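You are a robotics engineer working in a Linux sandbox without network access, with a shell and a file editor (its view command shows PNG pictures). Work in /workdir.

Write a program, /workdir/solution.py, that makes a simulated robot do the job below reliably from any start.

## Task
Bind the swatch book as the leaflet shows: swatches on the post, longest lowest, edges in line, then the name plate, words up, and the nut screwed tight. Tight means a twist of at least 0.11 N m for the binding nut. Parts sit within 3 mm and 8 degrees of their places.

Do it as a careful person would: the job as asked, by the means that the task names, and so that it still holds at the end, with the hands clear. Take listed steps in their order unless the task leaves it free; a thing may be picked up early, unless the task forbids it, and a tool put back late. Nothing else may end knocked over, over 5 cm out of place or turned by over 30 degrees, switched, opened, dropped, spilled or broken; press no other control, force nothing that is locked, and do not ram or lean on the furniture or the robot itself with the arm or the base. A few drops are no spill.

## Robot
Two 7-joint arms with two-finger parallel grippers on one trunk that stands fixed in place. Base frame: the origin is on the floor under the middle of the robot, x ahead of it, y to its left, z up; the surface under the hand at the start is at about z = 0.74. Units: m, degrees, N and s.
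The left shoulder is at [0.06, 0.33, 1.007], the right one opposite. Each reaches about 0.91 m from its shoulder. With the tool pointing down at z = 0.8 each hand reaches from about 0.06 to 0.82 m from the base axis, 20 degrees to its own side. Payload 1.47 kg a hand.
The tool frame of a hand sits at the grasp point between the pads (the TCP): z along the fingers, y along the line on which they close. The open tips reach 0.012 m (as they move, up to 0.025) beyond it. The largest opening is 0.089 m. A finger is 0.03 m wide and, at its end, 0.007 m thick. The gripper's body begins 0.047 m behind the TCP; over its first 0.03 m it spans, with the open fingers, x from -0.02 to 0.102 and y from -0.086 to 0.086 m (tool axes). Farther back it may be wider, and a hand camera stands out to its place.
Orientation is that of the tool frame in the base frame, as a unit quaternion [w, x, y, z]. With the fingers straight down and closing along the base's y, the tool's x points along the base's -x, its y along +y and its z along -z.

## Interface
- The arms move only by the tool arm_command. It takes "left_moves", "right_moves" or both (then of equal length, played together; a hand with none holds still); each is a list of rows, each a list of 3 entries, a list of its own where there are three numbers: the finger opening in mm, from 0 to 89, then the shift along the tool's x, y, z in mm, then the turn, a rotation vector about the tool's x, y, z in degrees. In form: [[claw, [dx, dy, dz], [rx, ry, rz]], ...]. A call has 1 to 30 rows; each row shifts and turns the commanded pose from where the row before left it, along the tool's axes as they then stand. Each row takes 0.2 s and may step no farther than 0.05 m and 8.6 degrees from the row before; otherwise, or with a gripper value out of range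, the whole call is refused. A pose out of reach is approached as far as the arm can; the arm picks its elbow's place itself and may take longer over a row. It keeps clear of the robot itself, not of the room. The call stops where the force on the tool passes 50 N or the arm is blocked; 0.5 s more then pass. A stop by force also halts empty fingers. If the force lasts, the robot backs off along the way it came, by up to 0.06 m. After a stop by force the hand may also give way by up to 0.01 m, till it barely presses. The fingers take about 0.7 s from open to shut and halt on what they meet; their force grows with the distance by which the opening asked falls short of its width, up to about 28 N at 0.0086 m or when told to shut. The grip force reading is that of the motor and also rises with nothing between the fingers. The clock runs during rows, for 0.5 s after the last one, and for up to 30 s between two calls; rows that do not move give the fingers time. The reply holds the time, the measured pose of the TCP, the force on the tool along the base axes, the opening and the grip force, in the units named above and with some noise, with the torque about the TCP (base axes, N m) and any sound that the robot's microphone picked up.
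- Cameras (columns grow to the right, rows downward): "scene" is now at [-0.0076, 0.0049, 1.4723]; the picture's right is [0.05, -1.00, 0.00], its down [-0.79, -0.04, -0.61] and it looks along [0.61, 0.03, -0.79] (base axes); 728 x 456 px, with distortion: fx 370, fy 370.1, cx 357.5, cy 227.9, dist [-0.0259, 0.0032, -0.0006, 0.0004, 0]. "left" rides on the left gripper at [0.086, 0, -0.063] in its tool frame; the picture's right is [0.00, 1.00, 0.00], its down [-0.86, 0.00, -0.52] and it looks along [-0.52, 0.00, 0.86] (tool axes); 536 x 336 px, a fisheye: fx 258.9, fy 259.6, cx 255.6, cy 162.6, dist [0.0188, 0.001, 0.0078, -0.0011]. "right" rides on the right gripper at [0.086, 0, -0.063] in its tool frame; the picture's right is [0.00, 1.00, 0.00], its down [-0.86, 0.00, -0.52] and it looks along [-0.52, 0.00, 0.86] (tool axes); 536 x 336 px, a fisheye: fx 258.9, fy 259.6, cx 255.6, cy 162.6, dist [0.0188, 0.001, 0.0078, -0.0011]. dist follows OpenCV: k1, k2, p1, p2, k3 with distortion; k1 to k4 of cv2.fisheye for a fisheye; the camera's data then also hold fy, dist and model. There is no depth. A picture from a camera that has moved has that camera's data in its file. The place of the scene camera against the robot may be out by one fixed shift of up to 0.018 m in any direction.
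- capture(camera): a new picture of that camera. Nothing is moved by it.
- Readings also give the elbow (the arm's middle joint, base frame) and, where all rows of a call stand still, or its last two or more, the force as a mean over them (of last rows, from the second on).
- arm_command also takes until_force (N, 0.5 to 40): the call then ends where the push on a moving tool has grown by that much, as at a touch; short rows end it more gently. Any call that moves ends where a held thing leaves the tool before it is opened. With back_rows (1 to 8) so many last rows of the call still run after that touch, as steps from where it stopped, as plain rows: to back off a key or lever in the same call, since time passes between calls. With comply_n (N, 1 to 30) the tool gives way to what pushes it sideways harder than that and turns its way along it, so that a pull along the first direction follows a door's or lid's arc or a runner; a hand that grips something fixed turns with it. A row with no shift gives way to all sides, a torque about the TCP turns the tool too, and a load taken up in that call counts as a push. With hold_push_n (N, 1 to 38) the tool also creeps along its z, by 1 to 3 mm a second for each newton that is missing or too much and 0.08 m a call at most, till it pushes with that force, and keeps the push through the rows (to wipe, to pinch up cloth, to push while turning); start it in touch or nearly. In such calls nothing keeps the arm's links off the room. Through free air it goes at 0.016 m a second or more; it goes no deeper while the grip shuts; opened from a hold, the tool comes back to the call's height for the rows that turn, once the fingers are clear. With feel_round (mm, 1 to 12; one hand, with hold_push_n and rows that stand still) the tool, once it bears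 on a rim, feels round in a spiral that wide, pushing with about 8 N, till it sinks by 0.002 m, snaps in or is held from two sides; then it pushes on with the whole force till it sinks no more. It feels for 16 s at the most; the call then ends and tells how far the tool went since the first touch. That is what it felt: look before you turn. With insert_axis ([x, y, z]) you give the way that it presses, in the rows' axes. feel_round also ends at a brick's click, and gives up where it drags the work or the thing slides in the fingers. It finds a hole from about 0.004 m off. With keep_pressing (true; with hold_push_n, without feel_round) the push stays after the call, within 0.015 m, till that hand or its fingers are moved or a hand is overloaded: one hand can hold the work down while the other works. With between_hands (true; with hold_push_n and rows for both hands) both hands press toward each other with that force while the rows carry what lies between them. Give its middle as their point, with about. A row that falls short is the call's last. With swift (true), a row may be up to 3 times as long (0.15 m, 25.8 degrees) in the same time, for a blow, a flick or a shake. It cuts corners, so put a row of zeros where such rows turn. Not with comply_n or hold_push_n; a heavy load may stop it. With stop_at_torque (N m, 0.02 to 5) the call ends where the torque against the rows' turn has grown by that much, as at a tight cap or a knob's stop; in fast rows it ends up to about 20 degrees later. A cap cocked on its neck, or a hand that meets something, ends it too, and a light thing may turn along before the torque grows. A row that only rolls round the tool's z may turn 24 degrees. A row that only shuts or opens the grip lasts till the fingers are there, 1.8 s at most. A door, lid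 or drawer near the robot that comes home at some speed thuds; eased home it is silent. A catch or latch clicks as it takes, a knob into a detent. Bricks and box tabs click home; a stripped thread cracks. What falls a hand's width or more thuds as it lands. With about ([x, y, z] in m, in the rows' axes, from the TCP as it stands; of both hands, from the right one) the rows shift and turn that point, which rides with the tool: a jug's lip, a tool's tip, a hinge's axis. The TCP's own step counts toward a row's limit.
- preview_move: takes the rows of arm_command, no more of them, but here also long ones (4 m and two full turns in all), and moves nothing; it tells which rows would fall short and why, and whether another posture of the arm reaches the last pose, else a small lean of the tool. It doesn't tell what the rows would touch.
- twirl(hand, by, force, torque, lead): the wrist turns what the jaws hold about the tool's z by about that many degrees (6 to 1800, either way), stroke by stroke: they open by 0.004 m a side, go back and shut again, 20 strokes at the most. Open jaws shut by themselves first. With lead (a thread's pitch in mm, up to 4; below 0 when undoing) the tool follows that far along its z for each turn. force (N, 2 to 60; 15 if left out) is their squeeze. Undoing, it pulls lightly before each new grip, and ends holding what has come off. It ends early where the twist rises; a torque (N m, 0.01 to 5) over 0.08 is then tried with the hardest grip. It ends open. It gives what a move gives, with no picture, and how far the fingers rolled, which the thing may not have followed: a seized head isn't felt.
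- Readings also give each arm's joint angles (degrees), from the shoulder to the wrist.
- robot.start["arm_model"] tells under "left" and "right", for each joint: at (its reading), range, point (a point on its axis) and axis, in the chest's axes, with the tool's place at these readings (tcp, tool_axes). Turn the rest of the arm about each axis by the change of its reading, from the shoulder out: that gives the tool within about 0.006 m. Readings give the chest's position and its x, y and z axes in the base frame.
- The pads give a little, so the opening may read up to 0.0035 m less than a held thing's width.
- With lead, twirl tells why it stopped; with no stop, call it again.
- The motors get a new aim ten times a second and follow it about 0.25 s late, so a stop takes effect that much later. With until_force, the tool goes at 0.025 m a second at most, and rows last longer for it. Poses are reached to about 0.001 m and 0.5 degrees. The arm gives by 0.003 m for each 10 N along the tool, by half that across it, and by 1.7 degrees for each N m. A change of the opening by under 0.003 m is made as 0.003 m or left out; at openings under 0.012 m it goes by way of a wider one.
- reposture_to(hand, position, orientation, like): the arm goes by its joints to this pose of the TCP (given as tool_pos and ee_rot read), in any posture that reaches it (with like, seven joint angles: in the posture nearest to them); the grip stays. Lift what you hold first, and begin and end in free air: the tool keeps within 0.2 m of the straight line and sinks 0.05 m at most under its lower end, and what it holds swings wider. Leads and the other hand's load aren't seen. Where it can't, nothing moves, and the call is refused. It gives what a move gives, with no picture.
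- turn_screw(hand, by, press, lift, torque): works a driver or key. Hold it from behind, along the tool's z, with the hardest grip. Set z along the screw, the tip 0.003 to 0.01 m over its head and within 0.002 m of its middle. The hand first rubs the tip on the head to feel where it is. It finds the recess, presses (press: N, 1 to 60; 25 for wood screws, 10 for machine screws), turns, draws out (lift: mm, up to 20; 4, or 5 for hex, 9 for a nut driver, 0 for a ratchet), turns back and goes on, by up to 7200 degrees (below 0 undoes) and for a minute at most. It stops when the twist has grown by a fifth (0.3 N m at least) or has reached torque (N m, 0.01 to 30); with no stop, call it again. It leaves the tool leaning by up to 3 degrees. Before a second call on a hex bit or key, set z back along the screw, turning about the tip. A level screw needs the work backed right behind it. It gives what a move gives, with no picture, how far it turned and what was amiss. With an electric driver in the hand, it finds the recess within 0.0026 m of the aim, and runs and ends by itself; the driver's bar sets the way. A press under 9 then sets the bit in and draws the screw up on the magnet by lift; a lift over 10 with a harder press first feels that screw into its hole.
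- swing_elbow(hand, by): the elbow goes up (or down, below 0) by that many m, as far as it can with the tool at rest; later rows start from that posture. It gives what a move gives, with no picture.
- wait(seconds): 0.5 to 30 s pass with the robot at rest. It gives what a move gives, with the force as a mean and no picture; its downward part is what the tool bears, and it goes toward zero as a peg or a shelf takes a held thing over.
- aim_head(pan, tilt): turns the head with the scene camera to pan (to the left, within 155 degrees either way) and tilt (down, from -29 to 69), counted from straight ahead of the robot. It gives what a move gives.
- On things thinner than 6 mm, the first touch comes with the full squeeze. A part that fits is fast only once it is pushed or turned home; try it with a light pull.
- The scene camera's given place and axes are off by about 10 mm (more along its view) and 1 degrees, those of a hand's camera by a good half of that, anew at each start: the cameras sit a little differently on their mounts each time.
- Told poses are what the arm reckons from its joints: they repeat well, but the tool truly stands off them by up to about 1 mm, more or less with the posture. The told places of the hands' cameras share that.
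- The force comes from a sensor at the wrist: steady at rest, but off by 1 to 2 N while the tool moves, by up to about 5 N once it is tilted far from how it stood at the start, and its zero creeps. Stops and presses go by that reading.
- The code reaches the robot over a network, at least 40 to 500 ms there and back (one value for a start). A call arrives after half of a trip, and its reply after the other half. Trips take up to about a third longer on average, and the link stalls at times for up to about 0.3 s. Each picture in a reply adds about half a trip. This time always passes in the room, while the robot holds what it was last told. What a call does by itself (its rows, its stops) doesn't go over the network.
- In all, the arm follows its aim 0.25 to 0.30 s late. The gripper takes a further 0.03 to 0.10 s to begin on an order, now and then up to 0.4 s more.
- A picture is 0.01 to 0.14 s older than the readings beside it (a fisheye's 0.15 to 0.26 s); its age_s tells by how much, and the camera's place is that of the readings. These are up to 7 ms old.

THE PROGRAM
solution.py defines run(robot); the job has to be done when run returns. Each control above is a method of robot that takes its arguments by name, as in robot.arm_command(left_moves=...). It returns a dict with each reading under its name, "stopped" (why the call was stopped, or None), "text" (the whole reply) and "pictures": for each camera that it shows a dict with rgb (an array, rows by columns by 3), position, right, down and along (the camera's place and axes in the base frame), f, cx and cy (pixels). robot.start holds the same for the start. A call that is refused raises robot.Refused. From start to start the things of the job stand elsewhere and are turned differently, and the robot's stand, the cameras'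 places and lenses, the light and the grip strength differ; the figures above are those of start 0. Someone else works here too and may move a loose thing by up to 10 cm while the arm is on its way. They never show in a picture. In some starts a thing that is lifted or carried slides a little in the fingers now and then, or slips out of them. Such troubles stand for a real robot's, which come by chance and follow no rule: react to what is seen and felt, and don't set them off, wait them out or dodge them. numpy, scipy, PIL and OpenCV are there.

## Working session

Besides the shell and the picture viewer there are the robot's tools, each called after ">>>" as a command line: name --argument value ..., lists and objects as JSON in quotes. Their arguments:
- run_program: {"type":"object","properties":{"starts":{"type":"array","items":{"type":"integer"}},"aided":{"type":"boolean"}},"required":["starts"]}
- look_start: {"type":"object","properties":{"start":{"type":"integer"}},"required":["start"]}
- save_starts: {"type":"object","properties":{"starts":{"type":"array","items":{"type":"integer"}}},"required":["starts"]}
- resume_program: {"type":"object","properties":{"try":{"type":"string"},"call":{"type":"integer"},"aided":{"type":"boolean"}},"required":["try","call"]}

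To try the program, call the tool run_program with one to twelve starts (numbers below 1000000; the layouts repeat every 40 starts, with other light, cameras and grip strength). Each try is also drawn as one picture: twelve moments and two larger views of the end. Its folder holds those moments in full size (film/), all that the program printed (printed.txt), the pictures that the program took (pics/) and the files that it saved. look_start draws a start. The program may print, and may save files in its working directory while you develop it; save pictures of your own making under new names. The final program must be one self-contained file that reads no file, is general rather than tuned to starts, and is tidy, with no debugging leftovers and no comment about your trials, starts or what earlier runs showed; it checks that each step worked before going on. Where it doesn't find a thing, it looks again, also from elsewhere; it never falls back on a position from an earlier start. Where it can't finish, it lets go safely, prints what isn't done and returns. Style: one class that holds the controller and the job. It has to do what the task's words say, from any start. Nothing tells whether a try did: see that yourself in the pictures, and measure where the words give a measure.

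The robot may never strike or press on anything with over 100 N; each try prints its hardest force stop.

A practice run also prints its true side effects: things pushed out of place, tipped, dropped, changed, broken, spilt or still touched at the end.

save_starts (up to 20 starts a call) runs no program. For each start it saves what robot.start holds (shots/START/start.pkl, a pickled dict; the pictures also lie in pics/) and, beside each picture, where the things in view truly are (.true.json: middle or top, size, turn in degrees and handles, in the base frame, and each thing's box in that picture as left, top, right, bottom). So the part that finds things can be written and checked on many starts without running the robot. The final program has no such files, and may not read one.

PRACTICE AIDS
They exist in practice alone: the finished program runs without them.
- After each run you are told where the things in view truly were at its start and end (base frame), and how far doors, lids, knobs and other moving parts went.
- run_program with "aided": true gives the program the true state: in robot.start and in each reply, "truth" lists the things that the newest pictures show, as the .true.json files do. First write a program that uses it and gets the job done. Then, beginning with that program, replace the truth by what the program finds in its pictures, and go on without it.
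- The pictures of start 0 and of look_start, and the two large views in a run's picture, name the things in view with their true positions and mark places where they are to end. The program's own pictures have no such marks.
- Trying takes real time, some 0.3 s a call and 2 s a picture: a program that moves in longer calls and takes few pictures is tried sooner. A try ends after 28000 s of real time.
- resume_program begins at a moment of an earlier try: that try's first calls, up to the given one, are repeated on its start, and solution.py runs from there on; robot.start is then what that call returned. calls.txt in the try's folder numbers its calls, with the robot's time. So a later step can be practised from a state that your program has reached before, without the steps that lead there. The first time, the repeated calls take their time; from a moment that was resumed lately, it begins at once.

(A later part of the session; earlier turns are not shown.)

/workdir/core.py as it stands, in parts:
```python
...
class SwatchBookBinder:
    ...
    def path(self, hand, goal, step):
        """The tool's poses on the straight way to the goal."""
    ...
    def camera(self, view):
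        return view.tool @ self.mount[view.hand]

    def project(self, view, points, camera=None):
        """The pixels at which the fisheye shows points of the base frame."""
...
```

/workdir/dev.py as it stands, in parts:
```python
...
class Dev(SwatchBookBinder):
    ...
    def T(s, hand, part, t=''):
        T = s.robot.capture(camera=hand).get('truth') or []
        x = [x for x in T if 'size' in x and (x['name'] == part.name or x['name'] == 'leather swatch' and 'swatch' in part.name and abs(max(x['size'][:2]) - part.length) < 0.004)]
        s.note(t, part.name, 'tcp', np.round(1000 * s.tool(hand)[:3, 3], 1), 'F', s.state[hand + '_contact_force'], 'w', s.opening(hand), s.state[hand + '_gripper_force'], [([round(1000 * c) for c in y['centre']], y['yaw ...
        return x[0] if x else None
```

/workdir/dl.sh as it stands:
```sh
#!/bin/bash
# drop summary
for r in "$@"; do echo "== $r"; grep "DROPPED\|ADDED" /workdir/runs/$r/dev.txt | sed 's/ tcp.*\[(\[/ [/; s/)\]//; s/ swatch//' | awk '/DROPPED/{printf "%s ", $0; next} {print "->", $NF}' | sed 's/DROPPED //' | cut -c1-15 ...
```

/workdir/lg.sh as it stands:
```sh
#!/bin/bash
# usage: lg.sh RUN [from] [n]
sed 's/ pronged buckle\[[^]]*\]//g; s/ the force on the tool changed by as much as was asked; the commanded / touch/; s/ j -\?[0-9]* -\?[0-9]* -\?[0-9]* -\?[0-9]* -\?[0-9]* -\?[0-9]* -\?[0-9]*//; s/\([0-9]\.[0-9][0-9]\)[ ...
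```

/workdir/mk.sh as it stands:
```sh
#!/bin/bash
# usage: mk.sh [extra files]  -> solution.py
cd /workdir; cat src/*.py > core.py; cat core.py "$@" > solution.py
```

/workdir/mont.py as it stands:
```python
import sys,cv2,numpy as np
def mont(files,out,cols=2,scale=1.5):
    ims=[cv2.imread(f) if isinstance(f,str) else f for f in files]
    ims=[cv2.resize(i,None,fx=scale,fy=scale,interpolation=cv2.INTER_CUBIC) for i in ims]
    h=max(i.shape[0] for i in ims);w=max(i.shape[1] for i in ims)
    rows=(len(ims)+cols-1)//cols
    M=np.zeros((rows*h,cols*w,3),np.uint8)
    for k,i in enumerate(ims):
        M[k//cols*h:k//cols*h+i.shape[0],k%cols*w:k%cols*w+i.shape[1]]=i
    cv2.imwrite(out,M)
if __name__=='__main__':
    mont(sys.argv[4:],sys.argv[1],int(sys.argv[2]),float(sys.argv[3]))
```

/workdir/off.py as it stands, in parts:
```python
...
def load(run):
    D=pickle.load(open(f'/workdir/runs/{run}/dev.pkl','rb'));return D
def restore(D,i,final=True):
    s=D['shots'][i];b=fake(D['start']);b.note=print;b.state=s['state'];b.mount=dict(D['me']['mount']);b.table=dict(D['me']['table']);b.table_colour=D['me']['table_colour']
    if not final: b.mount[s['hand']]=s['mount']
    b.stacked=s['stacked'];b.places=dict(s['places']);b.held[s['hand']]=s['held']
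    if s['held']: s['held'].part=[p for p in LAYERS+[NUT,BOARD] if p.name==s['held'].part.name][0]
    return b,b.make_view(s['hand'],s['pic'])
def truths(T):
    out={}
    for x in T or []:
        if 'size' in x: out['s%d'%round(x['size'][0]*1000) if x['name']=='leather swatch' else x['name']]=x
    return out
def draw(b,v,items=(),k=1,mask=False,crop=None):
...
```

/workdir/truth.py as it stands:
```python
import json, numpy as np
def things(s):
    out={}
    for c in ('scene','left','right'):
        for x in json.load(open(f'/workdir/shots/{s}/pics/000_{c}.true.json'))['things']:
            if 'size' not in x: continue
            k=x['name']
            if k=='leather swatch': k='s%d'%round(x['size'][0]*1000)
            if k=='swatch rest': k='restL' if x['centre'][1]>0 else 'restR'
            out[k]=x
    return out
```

>>> run_program --starts '[8,39,2,7]' --aided true

```text
start 8: the program ran to its end; ended at 1231 s after 670 calls; force stops 0; side effects: none; picture: runs/030_start8/film.png
truly, at the start (base frame, m): back board middle [0.702, 0.006, 0.762], turned -84.0 degrees; leather swatch middle [0.67, -0.206, 0.758], turned -86.0 degrees; leather swatch middle [0.626, 0.261, 0.758], turned -88.0 degrees; leather swatch middle [0.514, -0.217, 0.758], turned -86.0 degrees; leather swatch middle [0.782, 0.268, 0.758], turned -88.0 degrees; leather swatch middle [0.548, 0.258, 0.758], turned -88.0 degrees; leather swatch middle [0.748, -0.201, 0.758], turned -86.0 degrees; leather swatch middle [0.704, 0.264, 0.758], turned -88.0 degrees; leather swatch middle [0.592, -0.212, 0.758], turned -86.0 degrees; name plate middle [0.549, 0.057, 0.758], turned -124.0 degrees; binding nut middle [0.47, 0.203, 0.746], turned 104.0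 degrees; plate block middle [0.549, 0.057, 0.748], turned -124.0 degrees; swatch rest middle [0.631, -0.209, 0.748], turned -86.0 degrees; swatch rest middle [0.665, 0.263, 0.748], turned -88.0 degrees
truly, at the end (base frame, m): back board middle [0.576, -0.043, 0.762], turned -4.0 degrees; leather swatch middle [0.567, -0.041, 0.746], turned -3.0 degrees; leather swatch middle [0.56, -0.042, 0.749], turned -3.0 degrees; leather swatch middle [0.554, -0.041, 0.752], turned -2.0 degrees; leather swatch middle [0.547, -0.041, 0.755], turned -3.0 degrees; leather swatch middle [0.541, -0.04, 0.758], turned -3.0 degrees; leather swatch middle [0.534, -0.039, 0.761], turned -2.0 degrees; leather swatch middle [0.528, -0.04, 0.764], turned -3.0 degrees; leather swatch middle [0.522, -0.039, 0.767], turned -3.0 degrees; name plate middle [0.514, -0.04, 0.77], turned -4.0 degrees; brown mailer left front ear middle [0.556, -0.471, 0.741], turned to -0.0 degrees (shut 90.0, open 0.0); brown mailer front wall middle [0.555, -0.58, 0.741], turned to 0.0 degrees (shut 90.0, open 0.0); brown mailer left outer wall middle [0.64, -0.46, 0.741], turned to -0.0 degrees (shut 90.0, open 0.0); brown mailer left wall top middle [0.64, -0.425, 0.741], turned to 0.0 degrees (shut 90.0, open 0.0); brown mailer left inner wall middle [0.64, -0.391, 0.741], turned to 0.0 degrees (shut 90.0, open 0.0); brown mailer middle [0.64, -0.58, 0.741], turned -90.0 degrees
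truly, parts that move: brown mailer left front ear turns from 90 (shut) to 0 (open) degrees: -0 at the start, -0 to -0 on the way, -0 at the end; brown mailer front wall turns from 90 (shut) to 0 (open) degrees: 0 at the start, 0 to 0 on the way, 0 at the end; brown mailer left outer wall turns from 90 (shut) to 0 (open) degrees: -0 at the start, -0 to -0 on the way, -0 at the end; brown mailer left wall top turns from 90 (shut) to 0 (open) degrees: 0 at the start, 0 to 0 on the way, 0 at the end; brown mailer left inner wall turns from 90 (shut) to 0 (open) degrees: 0 at the start, 0 to 0 on the way, 0 at the end; brown mailer left back ear turns from 90 (shut) to 0 (open) degrees: 0 at the start, 0 to 0 on the way, 0 at the end
Stopped: the binding nut is nowhere to be seen. Not done: binding nut on the post, edges in line, nut tight.

start 39: the program ran to its end; ended at 1170 s after 520 calls; force stops 0; side effects: none; picture: runs/030_start39/film.png
truly, at the start (base frame, m): back board middle [0.673, -0.12, 0.762], turned -14.0 degrees; leather swatch middle [0.598, -0.313, 0.758], turned -100.0 degrees; leather swatch middle [0.527, 0.099, 0.758], turned -93.0 degrees; leather swatch middle [0.445, -0.285, 0.758], turned -100.0 degrees; leather swatch middle [0.683, 0.092, 0.758], turned -93.0 degrees; leather swatch middle [0.449, 0.103, 0.758], turned -93.0 degrees; leather swatch middle [0.675, -0.327, 0.758], turned -100.0 degrees; leather swatch middle [0.605, 0.096, 0.758], turned -93.0 degrees; leather swatch middle [0.521, -0.299, 0.758], turned -100.0 degrees; name plate middle [0.47, -0.056, 0.758], turned -93.0 degrees; binding nut middle [0.749, 0.049, 0.746], turned 131.0 degrees; swatch rest middle [0.56, -0.306, 0.748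], turned -100.0 degrees; swatch rest middle [0.566, 0.098, 0.748], turned -93.0 degrees; plate block middle [0.47, -0.056, 0.748], turned -93.0 degrees; brown mailer left inner wall middle [0.59, -0.541, 0.741], turned to 0.0 degrees (shut 90.0, open 0.0); brown mailer left wall top middle [0.59, -0.575, 0.741], turned to 0.0 degrees (shut 90.0, open 0.0)
truly, at the end (base frame, m): back board middle [0.527, -0.159, 0.762], turned -11.0 degrees; leather swatch middle [0.519, -0.156, 0.746], turned -11.0 degrees; leather swatch middle [0.512, -0.155, 0.749], turned -12.0 degrees; leather swatch middle [0.506, -0.154, 0.752], turned -11.0 degrees; leather swatch middle [0.5, -0.153, 0.755], turned -11.0 degrees; leather swatch middle [0.52, -0.043, 0.747], turned 103.0 degrees; leather swatch middle [0.675, -0.327, 0.758], turned -100.0 degrees; leather swatch middle [0.605, 0.096, 0.758], turned -93.0 degrees; leather swatch middle [0.521, -0.299, 0.758], turned -100.0 degrees; name plate middle [0.495, -0.073, 0.752], turned -77.0 degrees; binding nut middle [0.749, 0.049, 0.746], turned 131.0 degrees; pronged buckle middle [0.61, 0.47, 0.762], turned -2.0 degrees; pronged buckle middle [0.61, 0.53, 0.762], turned 2.0 degrees; brown mailer left inner wall middle [0.59, -0.541, 0.741], turned to 0.0 degrees (shut 90.0, open 0.0); brown mailer left front ear middle [0.506, -0.621, 0.741], turned to -0.0 degrees (shut 90.0, open 0.0); brown mailer left wall top middle [0.59, -0.575, 0.741], turned to 0.0 degrees (shut 90.0, open 0.0)
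truly, parts that move: brown mailer left inner wall turns from 90 (shut) to 0 (open) degrees: 0 at the start, 0 to 0 on the way, 0 at the end; brown mailer left wall top turns from 90 (shut) to 0 (open) degrees: 0 at the start, 0 to 0 on the way, 0 at the end; brown mailer left front ear turns from 90 (shut) to 0 (open) degrees: -0 at the start, -0 to -0 on the way, -0 at the end
Stopped: the green swatch did not go onto the post. Not done: green swatch on the post, orange swatch on the post, tan swatch on the post, white swatch on the post, name plate on the post, binding nut on the post, edges in line, nut tight.

start 2: the program ran to its end; ended at 993 s after 528 calls; force stops 0; side effects: none; picture: runs/030_start2/film.png
truly, at the start (base frame, m): back board middle [0.631, 0.096, 0.762], turned -84.0 degrees; leather swatch middle [0.637, -0.152, 0.758], turned -112.0 degrees; leather swatch middle [0.587, 0.294, 0.758], turned -93.0 degrees; leather swatch middle [0.492, -0.094, 0.758], turned -112.0 degrees; leather swatch middle [0.743, 0.286, 0.758], turned -93.0 degrees; leather swatch middle [0.509, 0.297, 0.758], turned -93.0 degrees; leather swatch middle [0.709, -0.181, 0.758], turned -112.0 degrees; leather swatch middle [0.665, 0.29, 0.758], turned -93.0 degrees; leather swatch middle [0.565, -0.123, 0.758], turned -112.0 degrees; name plate middle [0.464, 0.106, 0.758], turned -70.0 degrees; binding nut middle [0.726, 0.073, 0.746], turned 143.0 degrees; plate block middle [0.464, 0.106, 0.748], turned -70.0 degrees; swatch rest middle [0.601, -0.137, 0.748], turned -112.0 degrees; swatch rest middle [0.626, 0.292, 0.748], turned -93.0 degrees; brown mailer left inner wall middle [0.59, -0.341, 0.741], turned to 0.0 degrees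 (shut 90.0, open 0.0); brown mailer left wall top middle [0.59, -0.375, 0.741], turned to 0.0 degrees (shut 90.0, open 0.0)
truly, at the end (base frame, m): back board middle [0.601, 0.066, 0.762], turned -67.0 degrees; leather swatch middle [0.597, 0.074, 0.746], turned -68.0 degrees; leather swatch middle [0.594, 0.08, 0.749], turned -68.0 degrees; leather swatch middle [0.592, 0.086, 0.752], turned -67.0 degrees; leather swatch middle [0.59, 0.092, 0.755], turned -67.0 degrees; leather swatch middle [0.587, 0.098, 0.758], turned -67.0 degrees; leather swatch middle [0.733, -0.075, 0.755], turned -101.0 degrees; leather swatch middle [0.665, 0.29, 0.758], turned -93.0 degrees; leather swatch middle [0.593, -0.104, 0.758], turned -101.0 degrees; name plate middle [0.464, 0.106, 0.758], turned -70.0 degrees; binding nut middle [0.726, 0.073, 0.746], turned 143.0 degrees; brown mailer left front ear middle [0.506, -0.421, 0.741], turned to -0.0 degrees (shut 90.0, open 0.0); brown mailer front wall middle [0.505, -0.53, 0.741], turned to 0.0 degrees (shut 90.0, open 0.0); brown mailer left outer wall middle [0.59, -0.41, 0.741], turned to -0.0 degrees (shut 90.0, open 0.0); brown mailer middle [0.59, -0.53, 0.741], turned -90.0 degrees; brown mailer left wall top middle [0.59, -0.375, 0.741], turned to 0.0 degrees (shut 90.0, open 0.0)
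truly, parts that move: brown mailer left inner wall turns from 90 (shut) to 0 (open) degrees: 0 at the start, 0 to 0 on the way, 0 at the end; brown mailer left wall top turns from 90 (shut) to 0 (open) degrees: 0 at the start, 0 to 0 on the way, 0 at the end; brown mailer left front ear turns from 90 (shut) to 0 (open) degrees: -0 at the start, -0 to -0 on the way, -0 at the end; brown mailer front wall turns from 90 (shut) to 0 (open) degrees: 0 at the start, 0 to 0 on the way, 0 at the end; brown mailer left outer wall turns from 90 (shut) to 0 (open) degrees: -0 at the start, -0 to -0 on the way, -0 at the end; brown mailer left back ear turns from 90 (shut) to 0 (open) degrees: 0 at the start, 0 to 0 on the way, 0 at the end; brown mailer left lid wing turns from 90 (shut) to 0 (open) degrees: 0 at the start, 0 to 0 on the way, 0 at the end
Stopped: the orange swatch did not go onto the post. Not done: orange swatch on the post, tan swatch on the post, white swatch on the post, name plate on the post, binding nut on the post, edges in line, nut tight.

start 7: the program ran to its end; ended at 1267 s after 616 calls; force stops 0; side effects: none; picture: runs/030_start7/film.png
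truly, at the start (base frame, m): back board middle [0.72, -0.052, 0.762], turned -69.0 degrees; leather swatch middle [0.638, -0.301, 0.758], turned -105.0 degrees; leather swatch middle [0.523, 0.154, 0.758], turned -92.0 degrees; leather swatch middle [0.488, -0.26, 0.758], turned -105.0 degrees; leather swatch middle [0.679, 0.148, 0.758], turned -92.0 degrees; leather swatch middle [0.445, 0.157, 0.758], turned -92.0 degrees; leather swatch middle [0.713, -0.322, 0.758], turned -105.0 degrees; leather swatch middle [0.601, 0.151, 0.758], turned -92.0 degrees; leather swatch middle [0.563, -0.281, 0.758], turned -105.0 degrees; name plate middle [0.473, -0.037, 0.758], turned -79.0 degrees; binding nut middle [0.537, -0.003, 0.746], turned 35.0 degrees; swatch rest middle [0.562, 0.153, 0.748], turned -92.0 degrees; plate block middle [0.473, -0.037, 0.748], turned -79.0 degrees; swatch rest middle [0.6, -0.291, 0.748], turned -105.0 degrees
truly, at the end (base frame, m): back board middle [0.637, -0.05, 0.762], turned -84.0 degrees; leather swatch middle [0.633, -0.041, 0.746], turned -86.0 degrees; leather swatch middle [0.633, -0.035, 0.749], turned -86.0 degrees; leather swatch middle [0.634, -0.028, 0.752], turned -84.0 degrees; leather swatch middle [0.634, -0.022, 0.755], turned -84.0 degrees; leather swatch middle [0.633, -0.015, 0.758], turned -84.0 degrees; leather swatch middle [0.633, -0.009, 0.761], turned -82.0 degrees; leather swatch middle [0.635, -0.002, 0.764], turned -77.0 degrees; leather swatch middle [0.631, 0.004, 0.767], turned -84.0 degrees; name plate middle [0.63, 0.011, 0.77], turned -85.0 degrees; binding nut middle [0.63, 0.019, 0.779], turned 55.0 degrees; brown mailer left front ear middle [0.506, -0.571, 0.741], turned to -0.0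 degrees (shut 90.0, open 0.0); brown mailer left inner wall middle [0.59, -0.491, 0.741], turned to 0.0 degrees (shut 90.0, open 0.0); pronged buckle middle [0.61, 0.52, 0.762], turned -2.0 degrees; brown mailer left wall top middle [0.59, -0.525, 0.741], turned to 0.0 degrees (shut 90.0, open 0.0); brown mailer left outer wall middle [0.59, -0.56, 0.741], turned to -0.0 degrees (shut 90.0, open 0.0)
truly, parts that move: brown mailer left front ear turns from 90 (shut) to 0 (open) degrees: -0 at the start, -0 to -0 on the way, -0 at the end; brown mailer left inner wall turns from 90 (shut) to 0 (open) degrees: 0 at the start, 0 to 0 on the way, 0 at the end; brown mailer left wall top turns from 90 (shut) to 0 (open) degrees: 0 at the start, 0 to 0 on the way, 0 at the end; brown mailer left outer wall turns from 90 (shut) to 0 (open) degrees: -0 at the start, -0 to -0 on the way, -0 at the end; brown mailer left back ear turns from 90 (shut) to 0 (open) degrees: 0 at the start, 0 to 0 on the way, 0 at the end
The book is bound; the nut bore a twist of 0.00 N m.
```

```bash
cd /workdir; ./dl.sh 030_start{8,39,2,7} | sed 's/ swatch//g'; F='DROPPED\|grasp\|MISSED\|DRAG\|restL\|restR\|NOT FOUND'; for r in 39 2; do echo == $r; t=$(grep DROPPED runs/030_start$r/dev.txt | tail -1 | cut -d' ' -f1); W=150 ./lg.sh 030_start$r $t 900 | grep "$F" | sed 's/ swatch//; s/look [0-9]* [a-z]* [a-z_/]*//' | head -26; done
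```

```text
== 030_start8
155 0.74 back board [614, -41, 762], -24.0, 0 233 DROPPED 0.85 black [638, -80, 746], -19.0, 0 -> 194
342 0.68 brown [609, 95, 741], 83.0, 0 -> 108
453 0.36 red [552, -159, 760], -56.0, 4 -> 106
557 0.83 blue [637, 24, 749], 44.0, 7 -> 76
632 0.43 green [560, 140, 744], 155.0, 4 -> 93
727 0.18 orange [709, -177, 758], -71.0, 0 -> 79
804 0.49 tan [654, 113, 741], 140.0, 0 -> 83
891 0.48 white [600, -120, 751], -37.0, 24 -> 107
990 0.87 name plate [579, -31, 765], -22.0, 13 -> 76
1069 0.63 binding nut [159, 96, 52], 161.0, 0 

== 030_start39
152 0.30 back board [659, -101, 762], -11.0, 0 218 DROPPED 0.20 black [592, -290, 758], -86.0, 0 -> 176
325 0.57 brown [526, -4, 753], 113.0, 9 -> 97
418 0.79 red [533, -195, 756], -31.0, 7 -> 78
508 0.52 blue [601, -16, 752], 127.0, 10 -> 105
612 0.61 green [507, -37, 751], 101.0, 23 

== 030_start2
147 0.91 back board [600, 64, 762], -68.0, 0 180 DROPPED 0.56 black [629, -61, 754], -89.0, 9 -> 120
260 0.95 brown [615, 43, 749], -69.0, 0 -> 100
358 0.81 red [589, 2, 756], -77.0, 3 -> 76
438 0.57 blue [670, 149, 741], -77.0, 0 -> 72
503 0.72 green [581, 112, 779], -76.0, 23 -> 67
569 0.11 orange [696, -158, 756], -111.0, 21 

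== 030_start7
178 0.82 back board [638, -52, 762], -85.0, 0 218 DROPPED 0.24 black [630, -254, 756], -105.0, 22 -> 169
336 0.17 brown [545, 114, 755], -91.0, 20 -> 116
453 0.90 red [618, -114, 751], -88.0, 9 -> 97
550 0.36 blue [666, 70, 758], -89.0, 3 -> 90
642 0.35 green [502, 74, 755], -84.0, 23 -> 123
764 0.50 orange [676, -200, 751], -93.0, 12 -> 88
853 0.15 tan [607, 123, 758], -92.0, 0 -> 94
944 0.37 white [588, -200, 754], -96.0, 21 -> 92
1031 0.14 name plate [510, -30, 750], -62.0, 17 -> 115
1147 0.60 binding nut [514, 31, 746], 39.0, 180 -> 134

== 39
612 DROPPED 0.61 green tcp [505.1 -46.7 822.8] F [0.1, 0.2, 0.5] w 0.0436 0.2 [([507, -37, 751], 101.0, 23)]
638 grasp green left at [-15.   0.] 0 bites [1.62 1.62] slant 0 tilt 20 True
657 PICK MISSED green 0.0436
680 grasp green left at [-65.   0.] 0 bites [2.88 2.88] slant 0 tilt 20 False
704 PICK MISSED green 0.0436
726 grasp green right at [-65.   0.] 180 bites [1.9 1.9] slant 0 tilt 20 False
726 DRAG green [ 30.64 -25.71   0.  ]
757 grasp green left at [-70.   0.] 0 bites [1.54 1.54] slant 0 tilt 16 False
766 NOT FOUND green
787 grasp green left at [-75.   0.] 0 bites [14.64  0.66] slant 16 tilt 0 False
810 PICK MISSED green 0.044
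832 grasp green left at [-70.   0.] 0 bites [2.27 2.27] slant 0 tilt 15 False
844 NOT FOUND green
863 grasp green left at [-70.   0.] 0 bites [1.64 1.64] slant 0 tilt 16 False
884 PICK MISSED green 0.0444
905 grasp green right at [-70.   0.] 180 bites [1.2 1.2] slant 0 tilt 17 False
905 DRAG green [ 37.59 -13.68   0.  ]
936 grasp green left at [-70.   0.] 0 bites [0.87 0.87] slant 0 tilt 15 False
946 NOT FOUND green
967 grasp green left at [-70.   0.] 0 bites [1.43 1.43] slant 0 tilt 16 False
991 PICK MISSED green 0.0444
1014 grasp green left at [-70.   0.] 0 bites [3. 3.] slant 0 tilt 14 False
1026 NOT FOUND green
1045 grasp green left at [-70.   0.] 0 bites [2.32 2.32] slant 0 tilt 15 False
1065 PICK MISSED green 0.0436
1086 grasp green right at [-80.   0.] 180 bites [-1.11 10.73] slant 14 tilt 0 False
== 2
569 DROPPED 0.11 orange tcp [ 701.  -154.8  822.7] F [-0.2, -0.2, -0.3] w 0.0439 0.0 [([696, -158, 756], -111.0, 21)]
586 grasp orange right at [-25.   0.] 0 bites [ 8.95 -0.09] slant 11 tilt 11 True
586 DRAG orange [20.   34.64  0.  ]
615 grasp orange right at [10.  0.] 0 bites [22.03  2.68] slant 23 tilt 0 False
628 PICK MISSED orange 0.0468
644 grasp orange right at [10.  0.] 180 bites [ 2.91 22.01] slant 22 tilt 0 False
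661 PICK MISSED orange 0.0468
675 grasp orange left at [0. 0.] 180 bites [1.63 5.87] slant 6 tilt 17 False
675 DRAG orange [20.   34.64  0.  ]
707  s89[731, -95, 755, -107, 21] s63[586, -111, 758, -106, 0] restR[624, -121, 748, -106, 0]
716 grasp orange right at [-15.   0.] 0 bites [5.79 5.79] slant 0 tilt 21 True
726 PICK MISSED orange 0.0616
742 grasp orange right at [-15.   0.] 0 bites [14.69  6.  ] slant 10 tilt 10 True
752 PICK MISSED orange 0.0616
767 grasp orange right at [-5.  0.] 0 bites [5.51 5.51] slant 0 tilt 20 False
777 PICK MISSED orange 0.0616
793 grasp orange right at [-5.  0.] 180 bites [5.94 5.94] slant 0 tilt 20 False
812 PICK MISSED orange 0.0616
827 grasp orange right at [0. 0.] 180 bites [6. 6.] slant 0 tilt 20 False
842 PICK MISSED orange 0.0611
854 grasp orange right at [-5.  0.] 0 bites [14.24  6.  ] slant 10 tilt 10 False
854 DRAG orange [ 6.95 39.39  0.  ]
875  s89[733, -75, 755, -101, 19] s63[593, -104, 758, -101, 0] restR[631, -112, 748, -102, 0]
884 grasp orange right at [-20.   0.] 0 bites [5.68 5.68] slant 0 tilt 20 True
894 PICK MISSED orange 0.0619
910 grasp orange right at [-25.   0.] 0 bites [14.27  6.  ] slant 10 tilt 10 True
```

```bash
cd /workdir && export OMP_NUM_THREADS=1 OPENBLAS_NUM_THREADS=1; W=170 ./lg.sh 030_start7 1147 60 | grep -v "look_at$" | head -30; cat > v/t.py <<'EOF'
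import sys;sys.path.insert(0,'/workdir')
from off import *
ims=[]
D=load('030_start7');sh=D['shots']
idx=[i for i,x in enumerate(sh) if x['stacked']==9 and ('pick' in x['tag'] or 'thread' in x['tag'] or 'confirm' in x['tag'])]
for i in idx+[len(sh)-1]:
    b,v=restore(D,i);T=truths(sh[i]['truth']);t=T.get('binding nut')
    if t is None: continue
    c=b.project(v,np.array(t['centre'])).astype(int);r=int(5.5/np.linalg.norm(b.camera(v)[:3,3]-t['centre']))
    im=draw(b,v,[],1,crop=(c[0]-r,c[1]-r,c[0]+r,c[1]+r));im=cv2.resize(im,(220,220),interpolation=cv2.INTER_CUBIC);cv2.putText(im,'%d tilt %d'%(i,t['tilt']),(2,14),0,.5,(0,0,255));ims.append(im)
ims=ims[:5]+[ims[-1]]
D=load('030_start39');sh=D['shots']
idx=[i for i,x in enumerate(sh) if 'confirm' in x['tag'] and x['stacked']==4]
for i in idx[:2]+idx[-1:]:
    b,v=restore(D,i);ims.append(cv2.resize(draw(b,v,[],1,crop=(140,20,370,250)),(440,440),interpolation=cv2.INTER_CUBIC))
cv2.imwrite('v/a.png',np.vstack([np.hstack(ims[:6]),np.hstack(ims[6:])]))
EOF
./mk.sh; python3 v/t.py
```

```text
1147 DROPPED 0.60 binding nut tcp [545.7 -10.9 829.7] F [-0.7, -0.5, 0.0] w 0.0179 0.1 [([514, 31, 746], 39.0, 180)]
1147 THREAD FAILED binding nut 0.0179
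1151 NOT ON POST binding nut
1156 look 82 right add/locate/look_at binding nut[514, 31, 746, 39, 180]
1160 reposture right [ 0.45 -0.46  0.94] [40.1, -17.5, -54.7, 131.3, -16.6, 60.0, 85.2]
1174 confirm binding nut [513.84  29.55 750.63] 0.0029 8.0973 [1. 1. 1. 1.] [1. 1. 1. 1.] [np.True_, np.True_] True
1174 grasp binding nut left at [0. 0.] -30 bites [10.7 10.7] slant 0 tilt 0 True
1181 look 85 left add/add/pick
1181 seen binding nut [ 1.75 -0.84 -0.01] -0.0029 [1.   1.   1.   1.   0.25] True
1188 at pick [ 0.11  0.39 -0.86] [0. 0.] -30 bites [10.7 10.7]
1190 gripped binding nut 0.0184 0.1 [ 0.19  0.51 13.8 ] [0.4, 0.0, 0.0] height 0.0613
1191 PICK MISSED binding nut 0.0184
1199 look 86 left pick/locate/look_at binding nut[426, 13, 746, 39, 180]
1209 confirm binding nut [425.14  11.89 751.16] 0.3186 11.8087 [1. 1. 1. 1.] [1. 1. 1. 1.] [np.True_, np.True_] True
1209 grasp binding nut left at [0. 0.] -45 bites [10.7 10.7] slant 0 tilt 0 True
1215 look 89 left add/add/pick
1215 seen binding nut [ 1.71 -1.26 -0.01] -0.3186 [1.  1.  1.  1.  0.3] True
1222 at pick [-0.35  0.16 -0.46] [0. 0.] -45 bites [10.7 10.7]
1224 gripped binding nut 0.0248 16.7 [ 0.74 -0.39 13.89] [0.5, 0.0, 0.1] height 0.0614
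1231 look 90 left add/add/thread binding nut[557, 64, 806, 55, 179]
1231 held [ 0.93 -0.55 -0.13] [0.9  0.   0.83 0.   0.7 ]
1231 SLID? 0.76 0.81 [-0.82  0.13 12.61] [ 0.89 -8.01  0.01]
1231 post [ 0.  -1.5] 169.79 0.6319 [254.31 247.62 118.28]
1238 hover [ 0.11 -0.34 16.36]
1241 stop left lower  touch F [0.5, 0.1, 0.6] p [0.631, 0.0191, 0.81]
1248 stop left add  it sank and bears again, or is held from two sides; the commanded pos F [0.7, -0.1, 0.4] p [0.6314, 0.0171, 0.7985]
1248 through 12.2326 [ 0.66 -2.56  0.47] [0.7, -0.1, 0.4]
1250 stop left lower  touch F [0.9, 0.1, 0.7] p [0.6315, 0.0171, 0.7985]
1250 threaded binding nut 0.0248
1257 look 91 left add/inspect/look_at s154[633, -41, 746, -86, 0] s141[633, -35, 749, -86, 0] binding nut[630, 19, 779, 55, 180]
```

View /workdir/v/a.png

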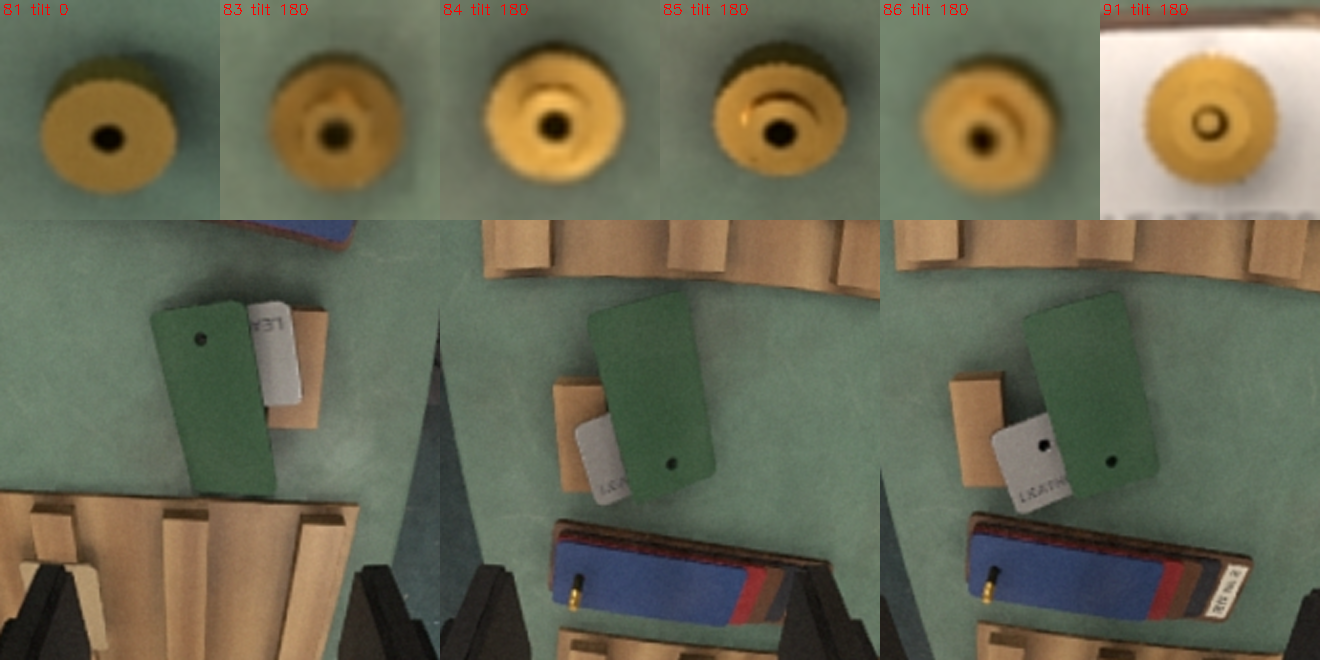

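```bash
cd /workdir && wc -l src/*.py && cat src/10_head.py src/20_arm.py
```

```text
  201 src/10_head.py
  172 src/20_arm.py
  351 src/30_eye.py
  267 src/40_survey.py
  443 src/50_job.py
 1434 total
"""Bind the leather swatch book: swatches on the post, longest lowest, then name plate and nut.

All lengths are in m and all angles in degrees. A pose is a 4 x 4 matrix in the base frame.
A part's own frame lies on its top face in the middle of its hole (the board's: at the foot
of its post), with x toward the near end and z up. The direction of x is its heading.
"""
import itertools
from contextlib import suppress
from types import SimpleNamespace as Record

import cv2
import numpy as np
from scipy import ndimage
from scipy.spatial.transform import Rotation


def shape(name, length, colour, width=0.05, thick=0.0029, end=0.016, corner=0.006,
          hole=0.0067, top=0.0198, grip=0.025, shiny=False):
    """A flat part. end and grip: from its hole to its near end and back to where it is gripped;
    top: its height where it is laid out."""
    return Record(name=name, length=length, colour=np.array(colour, float), width=width, thick=thick,
                  end=end, corner=corner, hole=hole, top=top, grip=grip, shiny=shiny)


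SWATCHES = [
    shape("black swatch", 0.154, (52, 52, 52)),
    shape("brown swatch", 0.141, (106, 76, 58)),
    shape("red swatch", 0.128, (136, 55, 54)),
    shape("blue swatch", 0.115, (62, 79, 115)),
    shape("green swatch", 0.102, (78, 105, 78)),
    shape("orange swatch", 0.089, (183, 104, 50)),
    shape("tan swatch", 0.076, (175, 150, 110)),
    shape("white swatch", 0.063, (203, 196, 179)),
]
PLATE = shape("name plate", 0.049, (177, 179, 174), thick=0.004, grip=0.015, shiny=True)
NUT = shape("binding nut", 0.0245, (150, 117, 52), width=0.0245, thick=0.0127, end=0.01225,
            corner=0.01225, hole=0.0062, top=0.0127, grip=0, shiny=True)
BOARD = shape("back board", 0.179, (105, 81, 61), width=0.058, thick=0.005, end=0.02,
              hole=0, top=0.005, grip=0.045)
LABEL = shape("label", 0.014, (215, 210, 190), width=0.047, thick=0, end=-0.143, corner=0.001, hole=0)
POST = Record(top=0.044, pitch=0.001, colour=np.array((190, 150, 60.0)))
REST = shape("share of a swatch rest", 0.157, (0, 0, 0), width=0.08, end=0.0785, top=0.005)
RAIL = shape("rail under a swatch", 0.144, (0, 0, 0), width=0.026, end=0.072, top=0.017)
BLOCK = shape("block under the plate", 0.06, (0, 0, 0), width=0.026, end=0.03, top=0.016)
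LAYERS = SWATCHES + [PLATE]
PARTS = LAYERS + [NUT, BOARD]
TIGHT = 0.11             # N m
MAP = Record(corner=(0.1, -0.6), cell=0.002, size=(450, 600))

HANDS = {"left": 1, "right": -1}
# How far the finger tips stand beyond the TCP, by the opening.
TIP_REACH = ((0, 0.023, 0.03, 0.05, 0.06, 0.07, 0.089),
             (0.0244, 0.0252, 0.025, 0.0229, 0.0212, 0.0189, 0.0124))
WIDE_OPEN = 0.089
CARRY_HEIGHT = 0.06      # of the finger tips over the table: clear of the post
FACE_DOWN = np.diag([1.0, -1, -1, 1])
STILL = np.zeros((2, 3))


def frame(position=(0, 0, 0), turn=(0, 0, 0)):
    """The pose with this position and this rotation vector."""
    pose = np.eye(4)
    pose[:3, :3] = Rotation.from_rotvec(turn, degrees=True).as_matrix()
    pose[:3, 3] = position
    return pose


def level(position, heading):
    return frame(position, (0, 0, heading))


def apply(pose, points):
    return np.asarray(points) @ pose[:3, :3].T + pose[:3, 3]


def raised(pose, by):
    return frame((0, 0, by)) @ pose


def turn_of(pose):
    return Rotation.from_matrix(pose[:3, :3]).as_rotvec(degrees=True)


def split(pose):
    """The heading of an upright pose, and the rotation vector that tilts it."""
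    axis = np.cross((0, 0, 1), pose[:3, 2])
    tilt = np.degrees(axis * np.arccos(np.clip(pose[2, 2], -1, 1)) / (np.linalg.norm(axis) + 1e-12))
    x = frame(turn=-tilt)[:3, :3] @ pose[:3, 0]
    return np.degrees(np.arctan2(x[1], x[0])), tilt


def heading_of(pose):
    return split(pose)[0]


def tilt_of(pose):
    return np.linalg.norm(split(pose)[1])


def wrap(angle):
    return (angle + 180) % 360 - 180


def apart(a, b):
    """The distance of two poses, seen from above."""
    return np.linalg.norm(a[:2, 3] - b[:2, 3])


def middle(part, pose):
    return apply(pose, (part.end - part.length / 2, 0, 0))


def footprint(part, margin=0.0):
    """Points all over a part's top face, in its own frame."""
    xs = np.linspace(part.end - part.length - margin, part.end + margin, 2 + int(part.length / 0.015))
    return np.array([(x, y, 0) for x in xs for y in np.linspace(-1, 1, 5) * (part.width / 2 + margin)])


def centred(part, pose, change):
    """The pose after a change about the part's middle, in its own axes."""
    centre = frame((part.end - part.length / 2, 0, 0))
    return pose @ centre @ change @ np.linalg.inv(centre)


def finger_room(part, grip):
    """Points that the open fingers cover beside a part, so far behind its hole."""
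    return np.array([(x - grip, side * (part.width / 2 + y), 0)
                     for x in (-0.015, 0, 0.015) for y in (0.007, 0.015) for side in (1, -1)])


def tip_reach(opening):
    return np.interp(opening, *TIP_REACH)


def finger_tips(tool, opening):
    """The two inner corners of each finger's tip."""
    return apply(tool, [[(x, side * opening / 2, tip_reach(opening)) for x in (-0.015, 0.015)] for side in (1, -1)])


def soles(tool, width, margin=0.0005):
    """Points under the finger tips, all along their way from open to shut on this width."""
    return apply(tool, [(x * (0.015 + margin), side * (width / 2 + y), tip_reach(width + 2 * max(0, y - 0.007)))
                        for x in (-1, 0, 1) for y in (0, 0.007, 0.013 + margin) for side in (1, -1)])


def cells(points):
    """The rows and the columns of the map's cells under points."""
    index = np.clip(np.round((points[..., :2] - MAP.corner) / MAP.cell), 0, np.subtract(MAP.size, 1))
    return tuple(np.moveaxis(index.astype(np.int32), -1, 0))


def paint(image, points, value):
    """Fill the part of a map that these points span."""
    cv2.fillConvexPoly(image, cv2.convexHull(np.column_stack(cells(points)[::-1])), value)


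def distinct(part, found, least):
    """Of (score, pose) pairs, the best at each place that scores over least; best first."""
    kept = []
    for score, pose in sorted(found, key=lambda item: -item[0]):
        if score > least and all(np.linalg.norm((middle(part, pose) - middle(part, other))[:2]) > 0.01
                                 for _, other in kept):
            kept.append((score, pose))
    return kept


def other_hand(hand):
    return "left" if hand == "right" else "right"


def adjust(errors, values, weight, scale, rounds=4):
    """Least squares that disregard errors far over scale, for values expected within about 1."""
    unit = np.eye(len(values))
    for _ in range(rounds):
        error = errors(values)
        slopes = np.column_stack([(errors(values + 1e-3 * step) - error) / 1e-3 for step in unit])
        trust = weight / (1 + (error / scale) ** 2)
        values = values - np.linalg.solve(slopes.T @ (trust[:, None] * slopes) + unit,
                                          slopes.T @ (trust * error) + values)
    return values


class SwatchBookBinder:
    def __init__(self, robot):
        self.robot = robot
        self.state = robot.start
        self.arms = {hand: self.measure_arm(hand) for hand in HANDS}
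        self.claw = {hand: self.opening(hand) for hand in HANDS}
        self.mount = {hand: self.told_mount(hand) for hand in HANDS}
        self.table = {hand: 0.74 for hand in HANDS}     # as each arm reckons it
        self.table_colour = {}
        self.fixtures = []                              # outlines of the rests, rails and block
        self.area = None                                # outline of the table's part that is in use
        self.far = 0.8                                  # its greatest x: the leaflet stands behind
        self.places = {}                                # part name -> pose where last seen
        self.homes = {}                                 # part name -> pose where it can be laid down
        self.held = {hand: None for hand in HANDS}
        self.book_place = None                          # where the board was found to lie well
        self.stacked = 0                                # parts on the post
        self.misses = []                                # tool poses of the grasps that failed

    # ------------------------------------------------------------------ arms

    def measure_arm(self, hand):
        """The shoulder's place and the lengths that decide how far the hand reaches."""
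        model = self.robot.start["arm_model"][hand]
        joints, tcp = np.array(model["point"]), np.array(model["tcp"])
        along = np.array(model["tool_axes"])[2]
        hand_length = (tcp - joints[5]) @ along
        return Record(
            shoulder=joints[1] + self.robot.start["chest position"],
            length=np.linalg.norm(joints[3] - joints[1]) + np.linalg.norm(joints[5] - joints[3]),
            hand_length=hand_length,
            wrist_offset=np.linalg.norm(tcp - joints[5] - hand_length * along),
            wrist_sense=-np.sign(np.dot(model["axis"][6], along)))

    def tool(self, hand):
        pose = frame(self.state[hand + "_tool_pos"])
        pose[:3, :3] = Rotation.from_quat(np.roll(self.state[hand + "_ee_rot"], -1)).as_matrix()
        return pose

    def opening(self, hand):
        return self.state[hand + "_gripper_width"]

    def spare_reach(self, hand, tool):
        """How much farther than this pose the arm could stretch."""
        arm, along = self.arms[hand], tool[:3, 2]
        span = tool[:3, 3] - arm.hand_length * along - arm.shoulder
        across = np.linalg.norm(span - (span @ along) * along) - arm.wrist_offset
        return arm.length - np.hypot(across, span @ along)

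    def bearing(self, hand, pose):
        """The direction from the shoulder to a pose, seen from above."""
        x, y = pose[:2, 3] - self.arms[hand].shoulder[:2]
        return np.degrees(np.arctan2(y, x))

    def nearest_hand(self, pose):
        return "left" if pose[1, 3] > 0 else "right"

    def within_reach(self, hand, tool, point, axis=None):
        """The tool leant about a point, and about an axis if given, till the arm reaches it."""
        outward = -level((0, 0, 0), self.bearing(hand, tool))[:3, 1]
        axis = outward if axis is None else axis * np.copysign(1, axis @ outward)
        for lean in range(40):
            leant = frame(point, axis * lean) @ frame(-point) @ tool
            if self.spare_reach(hand, leant) > 0.012:
                return leant
        raise RuntimeError(f"the {hand} hand cannot reach {np.round(point, 2)}")

    def wrist_turn(self, hand, goal):
        """The change of heading to the goal, the way round that the wrist's range allows."""
        start, sense = self.tool(hand), self.arms[hand].wrist_sense
        turn = wrap(heading_of(goal @ FACE_DOWN) - heading_of(start @ FACE_DOWN))
        swing = wrap(self.bearing(hand, goal) - self.bearing(hand, start))
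        wrist = self.state[hand + "_joint angles"][6] + sense * (turn - swing)
        if abs(wrist) > 180 and abs(turn - swing) > 5:
            turn -= 360 * sense * np.sign(wrist)
        return turn

    def send(self, hand, rows, **stops):
        """Play rows of (shift, turn); True if they ran to their end."""
        claw = float(min(89, 1000 * self.claw[hand]))
        rows = [[claw, [1000 * float(v) for v in shift], [float(v) for v in turn]]
                for shift, turn in rows]
        for first in range(0, len(rows), 30):
            self.state = self.robot.arm_command(**{hand + "_moves": rows[first:first + 30]}, **stops)
            if self.state["stopped"]:
                return False
        return True

    def path(self, hand, goal, step):
        """The tool's poses on the straight way to the goal."""
        start = self.tool(hand)
        heading, tilt = split(start @ FACE_DOWN)
        turn, more_tilt = self.wrist_turn(hand, goal), split(goal @ FACE_DOWN)[1] - tilt
        way = goal[:3, 3] - start[:3, 3]
        count = int(max(np.linalg.norm(way) / step, np.hypot(turn, np.linalg.norm(more_tilt)) / 8)) + 1
        return [frame(start[:3, 3] + t * way, tilt + t * more_tilt)
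                @ level((0, 0, 0), heading + t * turn) @ FACE_DOWN
                for t in np.linspace(0, 1, count + 1)]

    def move(self, hand, goal, step=0.035, still=0, **stops):
        """Go straight to the goal, then stand still for so many rows; False if stopped."""
        poses = self.path(hand, goal, step)
        steps = [np.linalg.inv(a) @ b for a, b in zip(poses, poses[1:])] + [np.eye(4)] * still
        return self.send(hand, [(s[:3, 3], turn_of(s)) for s in steps], **stops)

    def shift(self, hand, way, step=0.035, still=0, **stops):
        """Shift the commanded pose by a vector in the base frame; False if stopped."""
        count = int(np.linalg.norm(way) / step) + 1
        part = self.tool(hand)[:3, :3].T @ way / count
        return self.send(hand, [(part, np.zeros(3))] * count + [STILL] * still, **stops)

    def set_claw(self, hand, opening):
        self.claw[hand] = opening
        return self.send(hand, [STILL] * 2)

    def miss(self, hand, goal):
        """How far the tool stands from the goal: distance and angle."""
        error = np.linalg.inv(goal) @ self.tool(hand)
        return np.linalg.norm(error[:3, 3]), np.linalg.norm(turn_of(error))

    def settle(self, hand, goal, point=(0, 0, 0)):
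        """Come down to the goal, and again from a corrected place if a point of the tool misses.

        The joints' play stays the same only while the arm keeps moving the same way.
        """
        run_up = np.array([0, 0, 0.008])
        free = self.move(hand, raised(goal, run_up[2]))
        for attempt in range(4):
            free = free and self.shift(hand, -run_up, step=0.004, still=1)
            error = apply(goal, point) - apply(self.tool(hand), point)
            if not free or np.linalg.norm(error[:2]) < 0.00045 or attempt == 3:
                return free
            free = self.shift(hand, run_up + 0.8 * error)

    def lower(self, hand, by, force=3, step=0.004):
        """Go straight down, gently; False if the hand or what it holds touched something."""
        return self.shift(hand, (0, 0, -by), step=step, until_force=force)

    def reposture(self, hand, goal):
        """Go to the goal by the joints, with the elbow up."""
        bearing, side = self.bearing(hand, goal), HANDS[hand]
        wrist = self.arms[hand].wrist_sense * wrap(heading_of(goal @ FACE_DOWN) - bearing)
        quaternion = np.roll(Rotation.from_matrix(goal[:3, :3]).as_quat(), 1)
        self.state = self.robot.reposture_to(
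            hand=hand, position=goal[:3, 3].tolist(), orientation=quaternion.tolist(),
            like=[float(-side * bearing), 10, 0, 105, 0, 65, float(wrist)])

    def carrying_height(self, hand):
        """Of the TCP, so that the hand and what it holds pass over the things in their way."""
        over = self.held[hand].height if self.held[hand] else CARRY_HEIGHT
        return self.table[hand] + tip_reach(self.opening(hand)) + over

    def rise(self, hand):
        """Lift the hand straight up to the carrying height."""
        short = self.carrying_height(hand) - self.tool(hand)[2, 3]
        return short < 0.003 or self.shift(hand, (0, 0, short), step=0.02)

    def travel(self, hand, goal, still=2):
        """Go to the goal over everything on the table; False if a held part slipped out."""
        other = other_hand(hand)
        if HANDS[other] * (self.tool(other)[1, 3] - goal[1, 3]) < 0.3:
            self.park(other)
        above = raised(goal, max(0, self.carrying_height(hand) - goal[2, 3]))
        ways = [above] if above[2, 3] - goal[2, 3] < 0.002 else [above, goal]
        free = self.rise(hand) and all(
            self.move(hand, pose, still=still * (pose is ways[-1])) for pose in ways)
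        if not free and self.held[hand] and not self.is_holding(hand):
            return False
        distance, angle = self.miss(hand, goal)
        if distance > 0.005 or angle > 2:
            self.rise(hand)
            self.reposture(hand, raised(above, 0.05))
            self.move(hand, goal, still=still)
            distance, angle = self.miss(hand, goal)
            if distance > 0.005 or angle > 2:
                raise RuntimeError(f"the {hand} hand did not get to {np.round(goal[:3, 3], 3)}")
        return True

    def park(self, hand):
        heading = heading_of(self.tool(hand) @ FACE_DOWN)
        goal = level((0.45, 0.46 * HANDS[hand], self.table[hand] + 0.2), np.clip(heading, -120, 120))
        self.rise(hand)
        self.move(hand, goal @ FACE_DOWN, step=0.045)
        if abs(self.state[hand + "_joint angles"][2]) > 30 and not self.held[hand]:
            self.reposture(hand, goal @ FACE_DOWN)

    def is_holding(self, hand):
        """Whether the fingers, asked to shut further, stand on the held part."""
        self.set_claw(hand, self.claw[hand])
        return abs(self.opening(hand) - self.held[hand].width) < 0.0025
```

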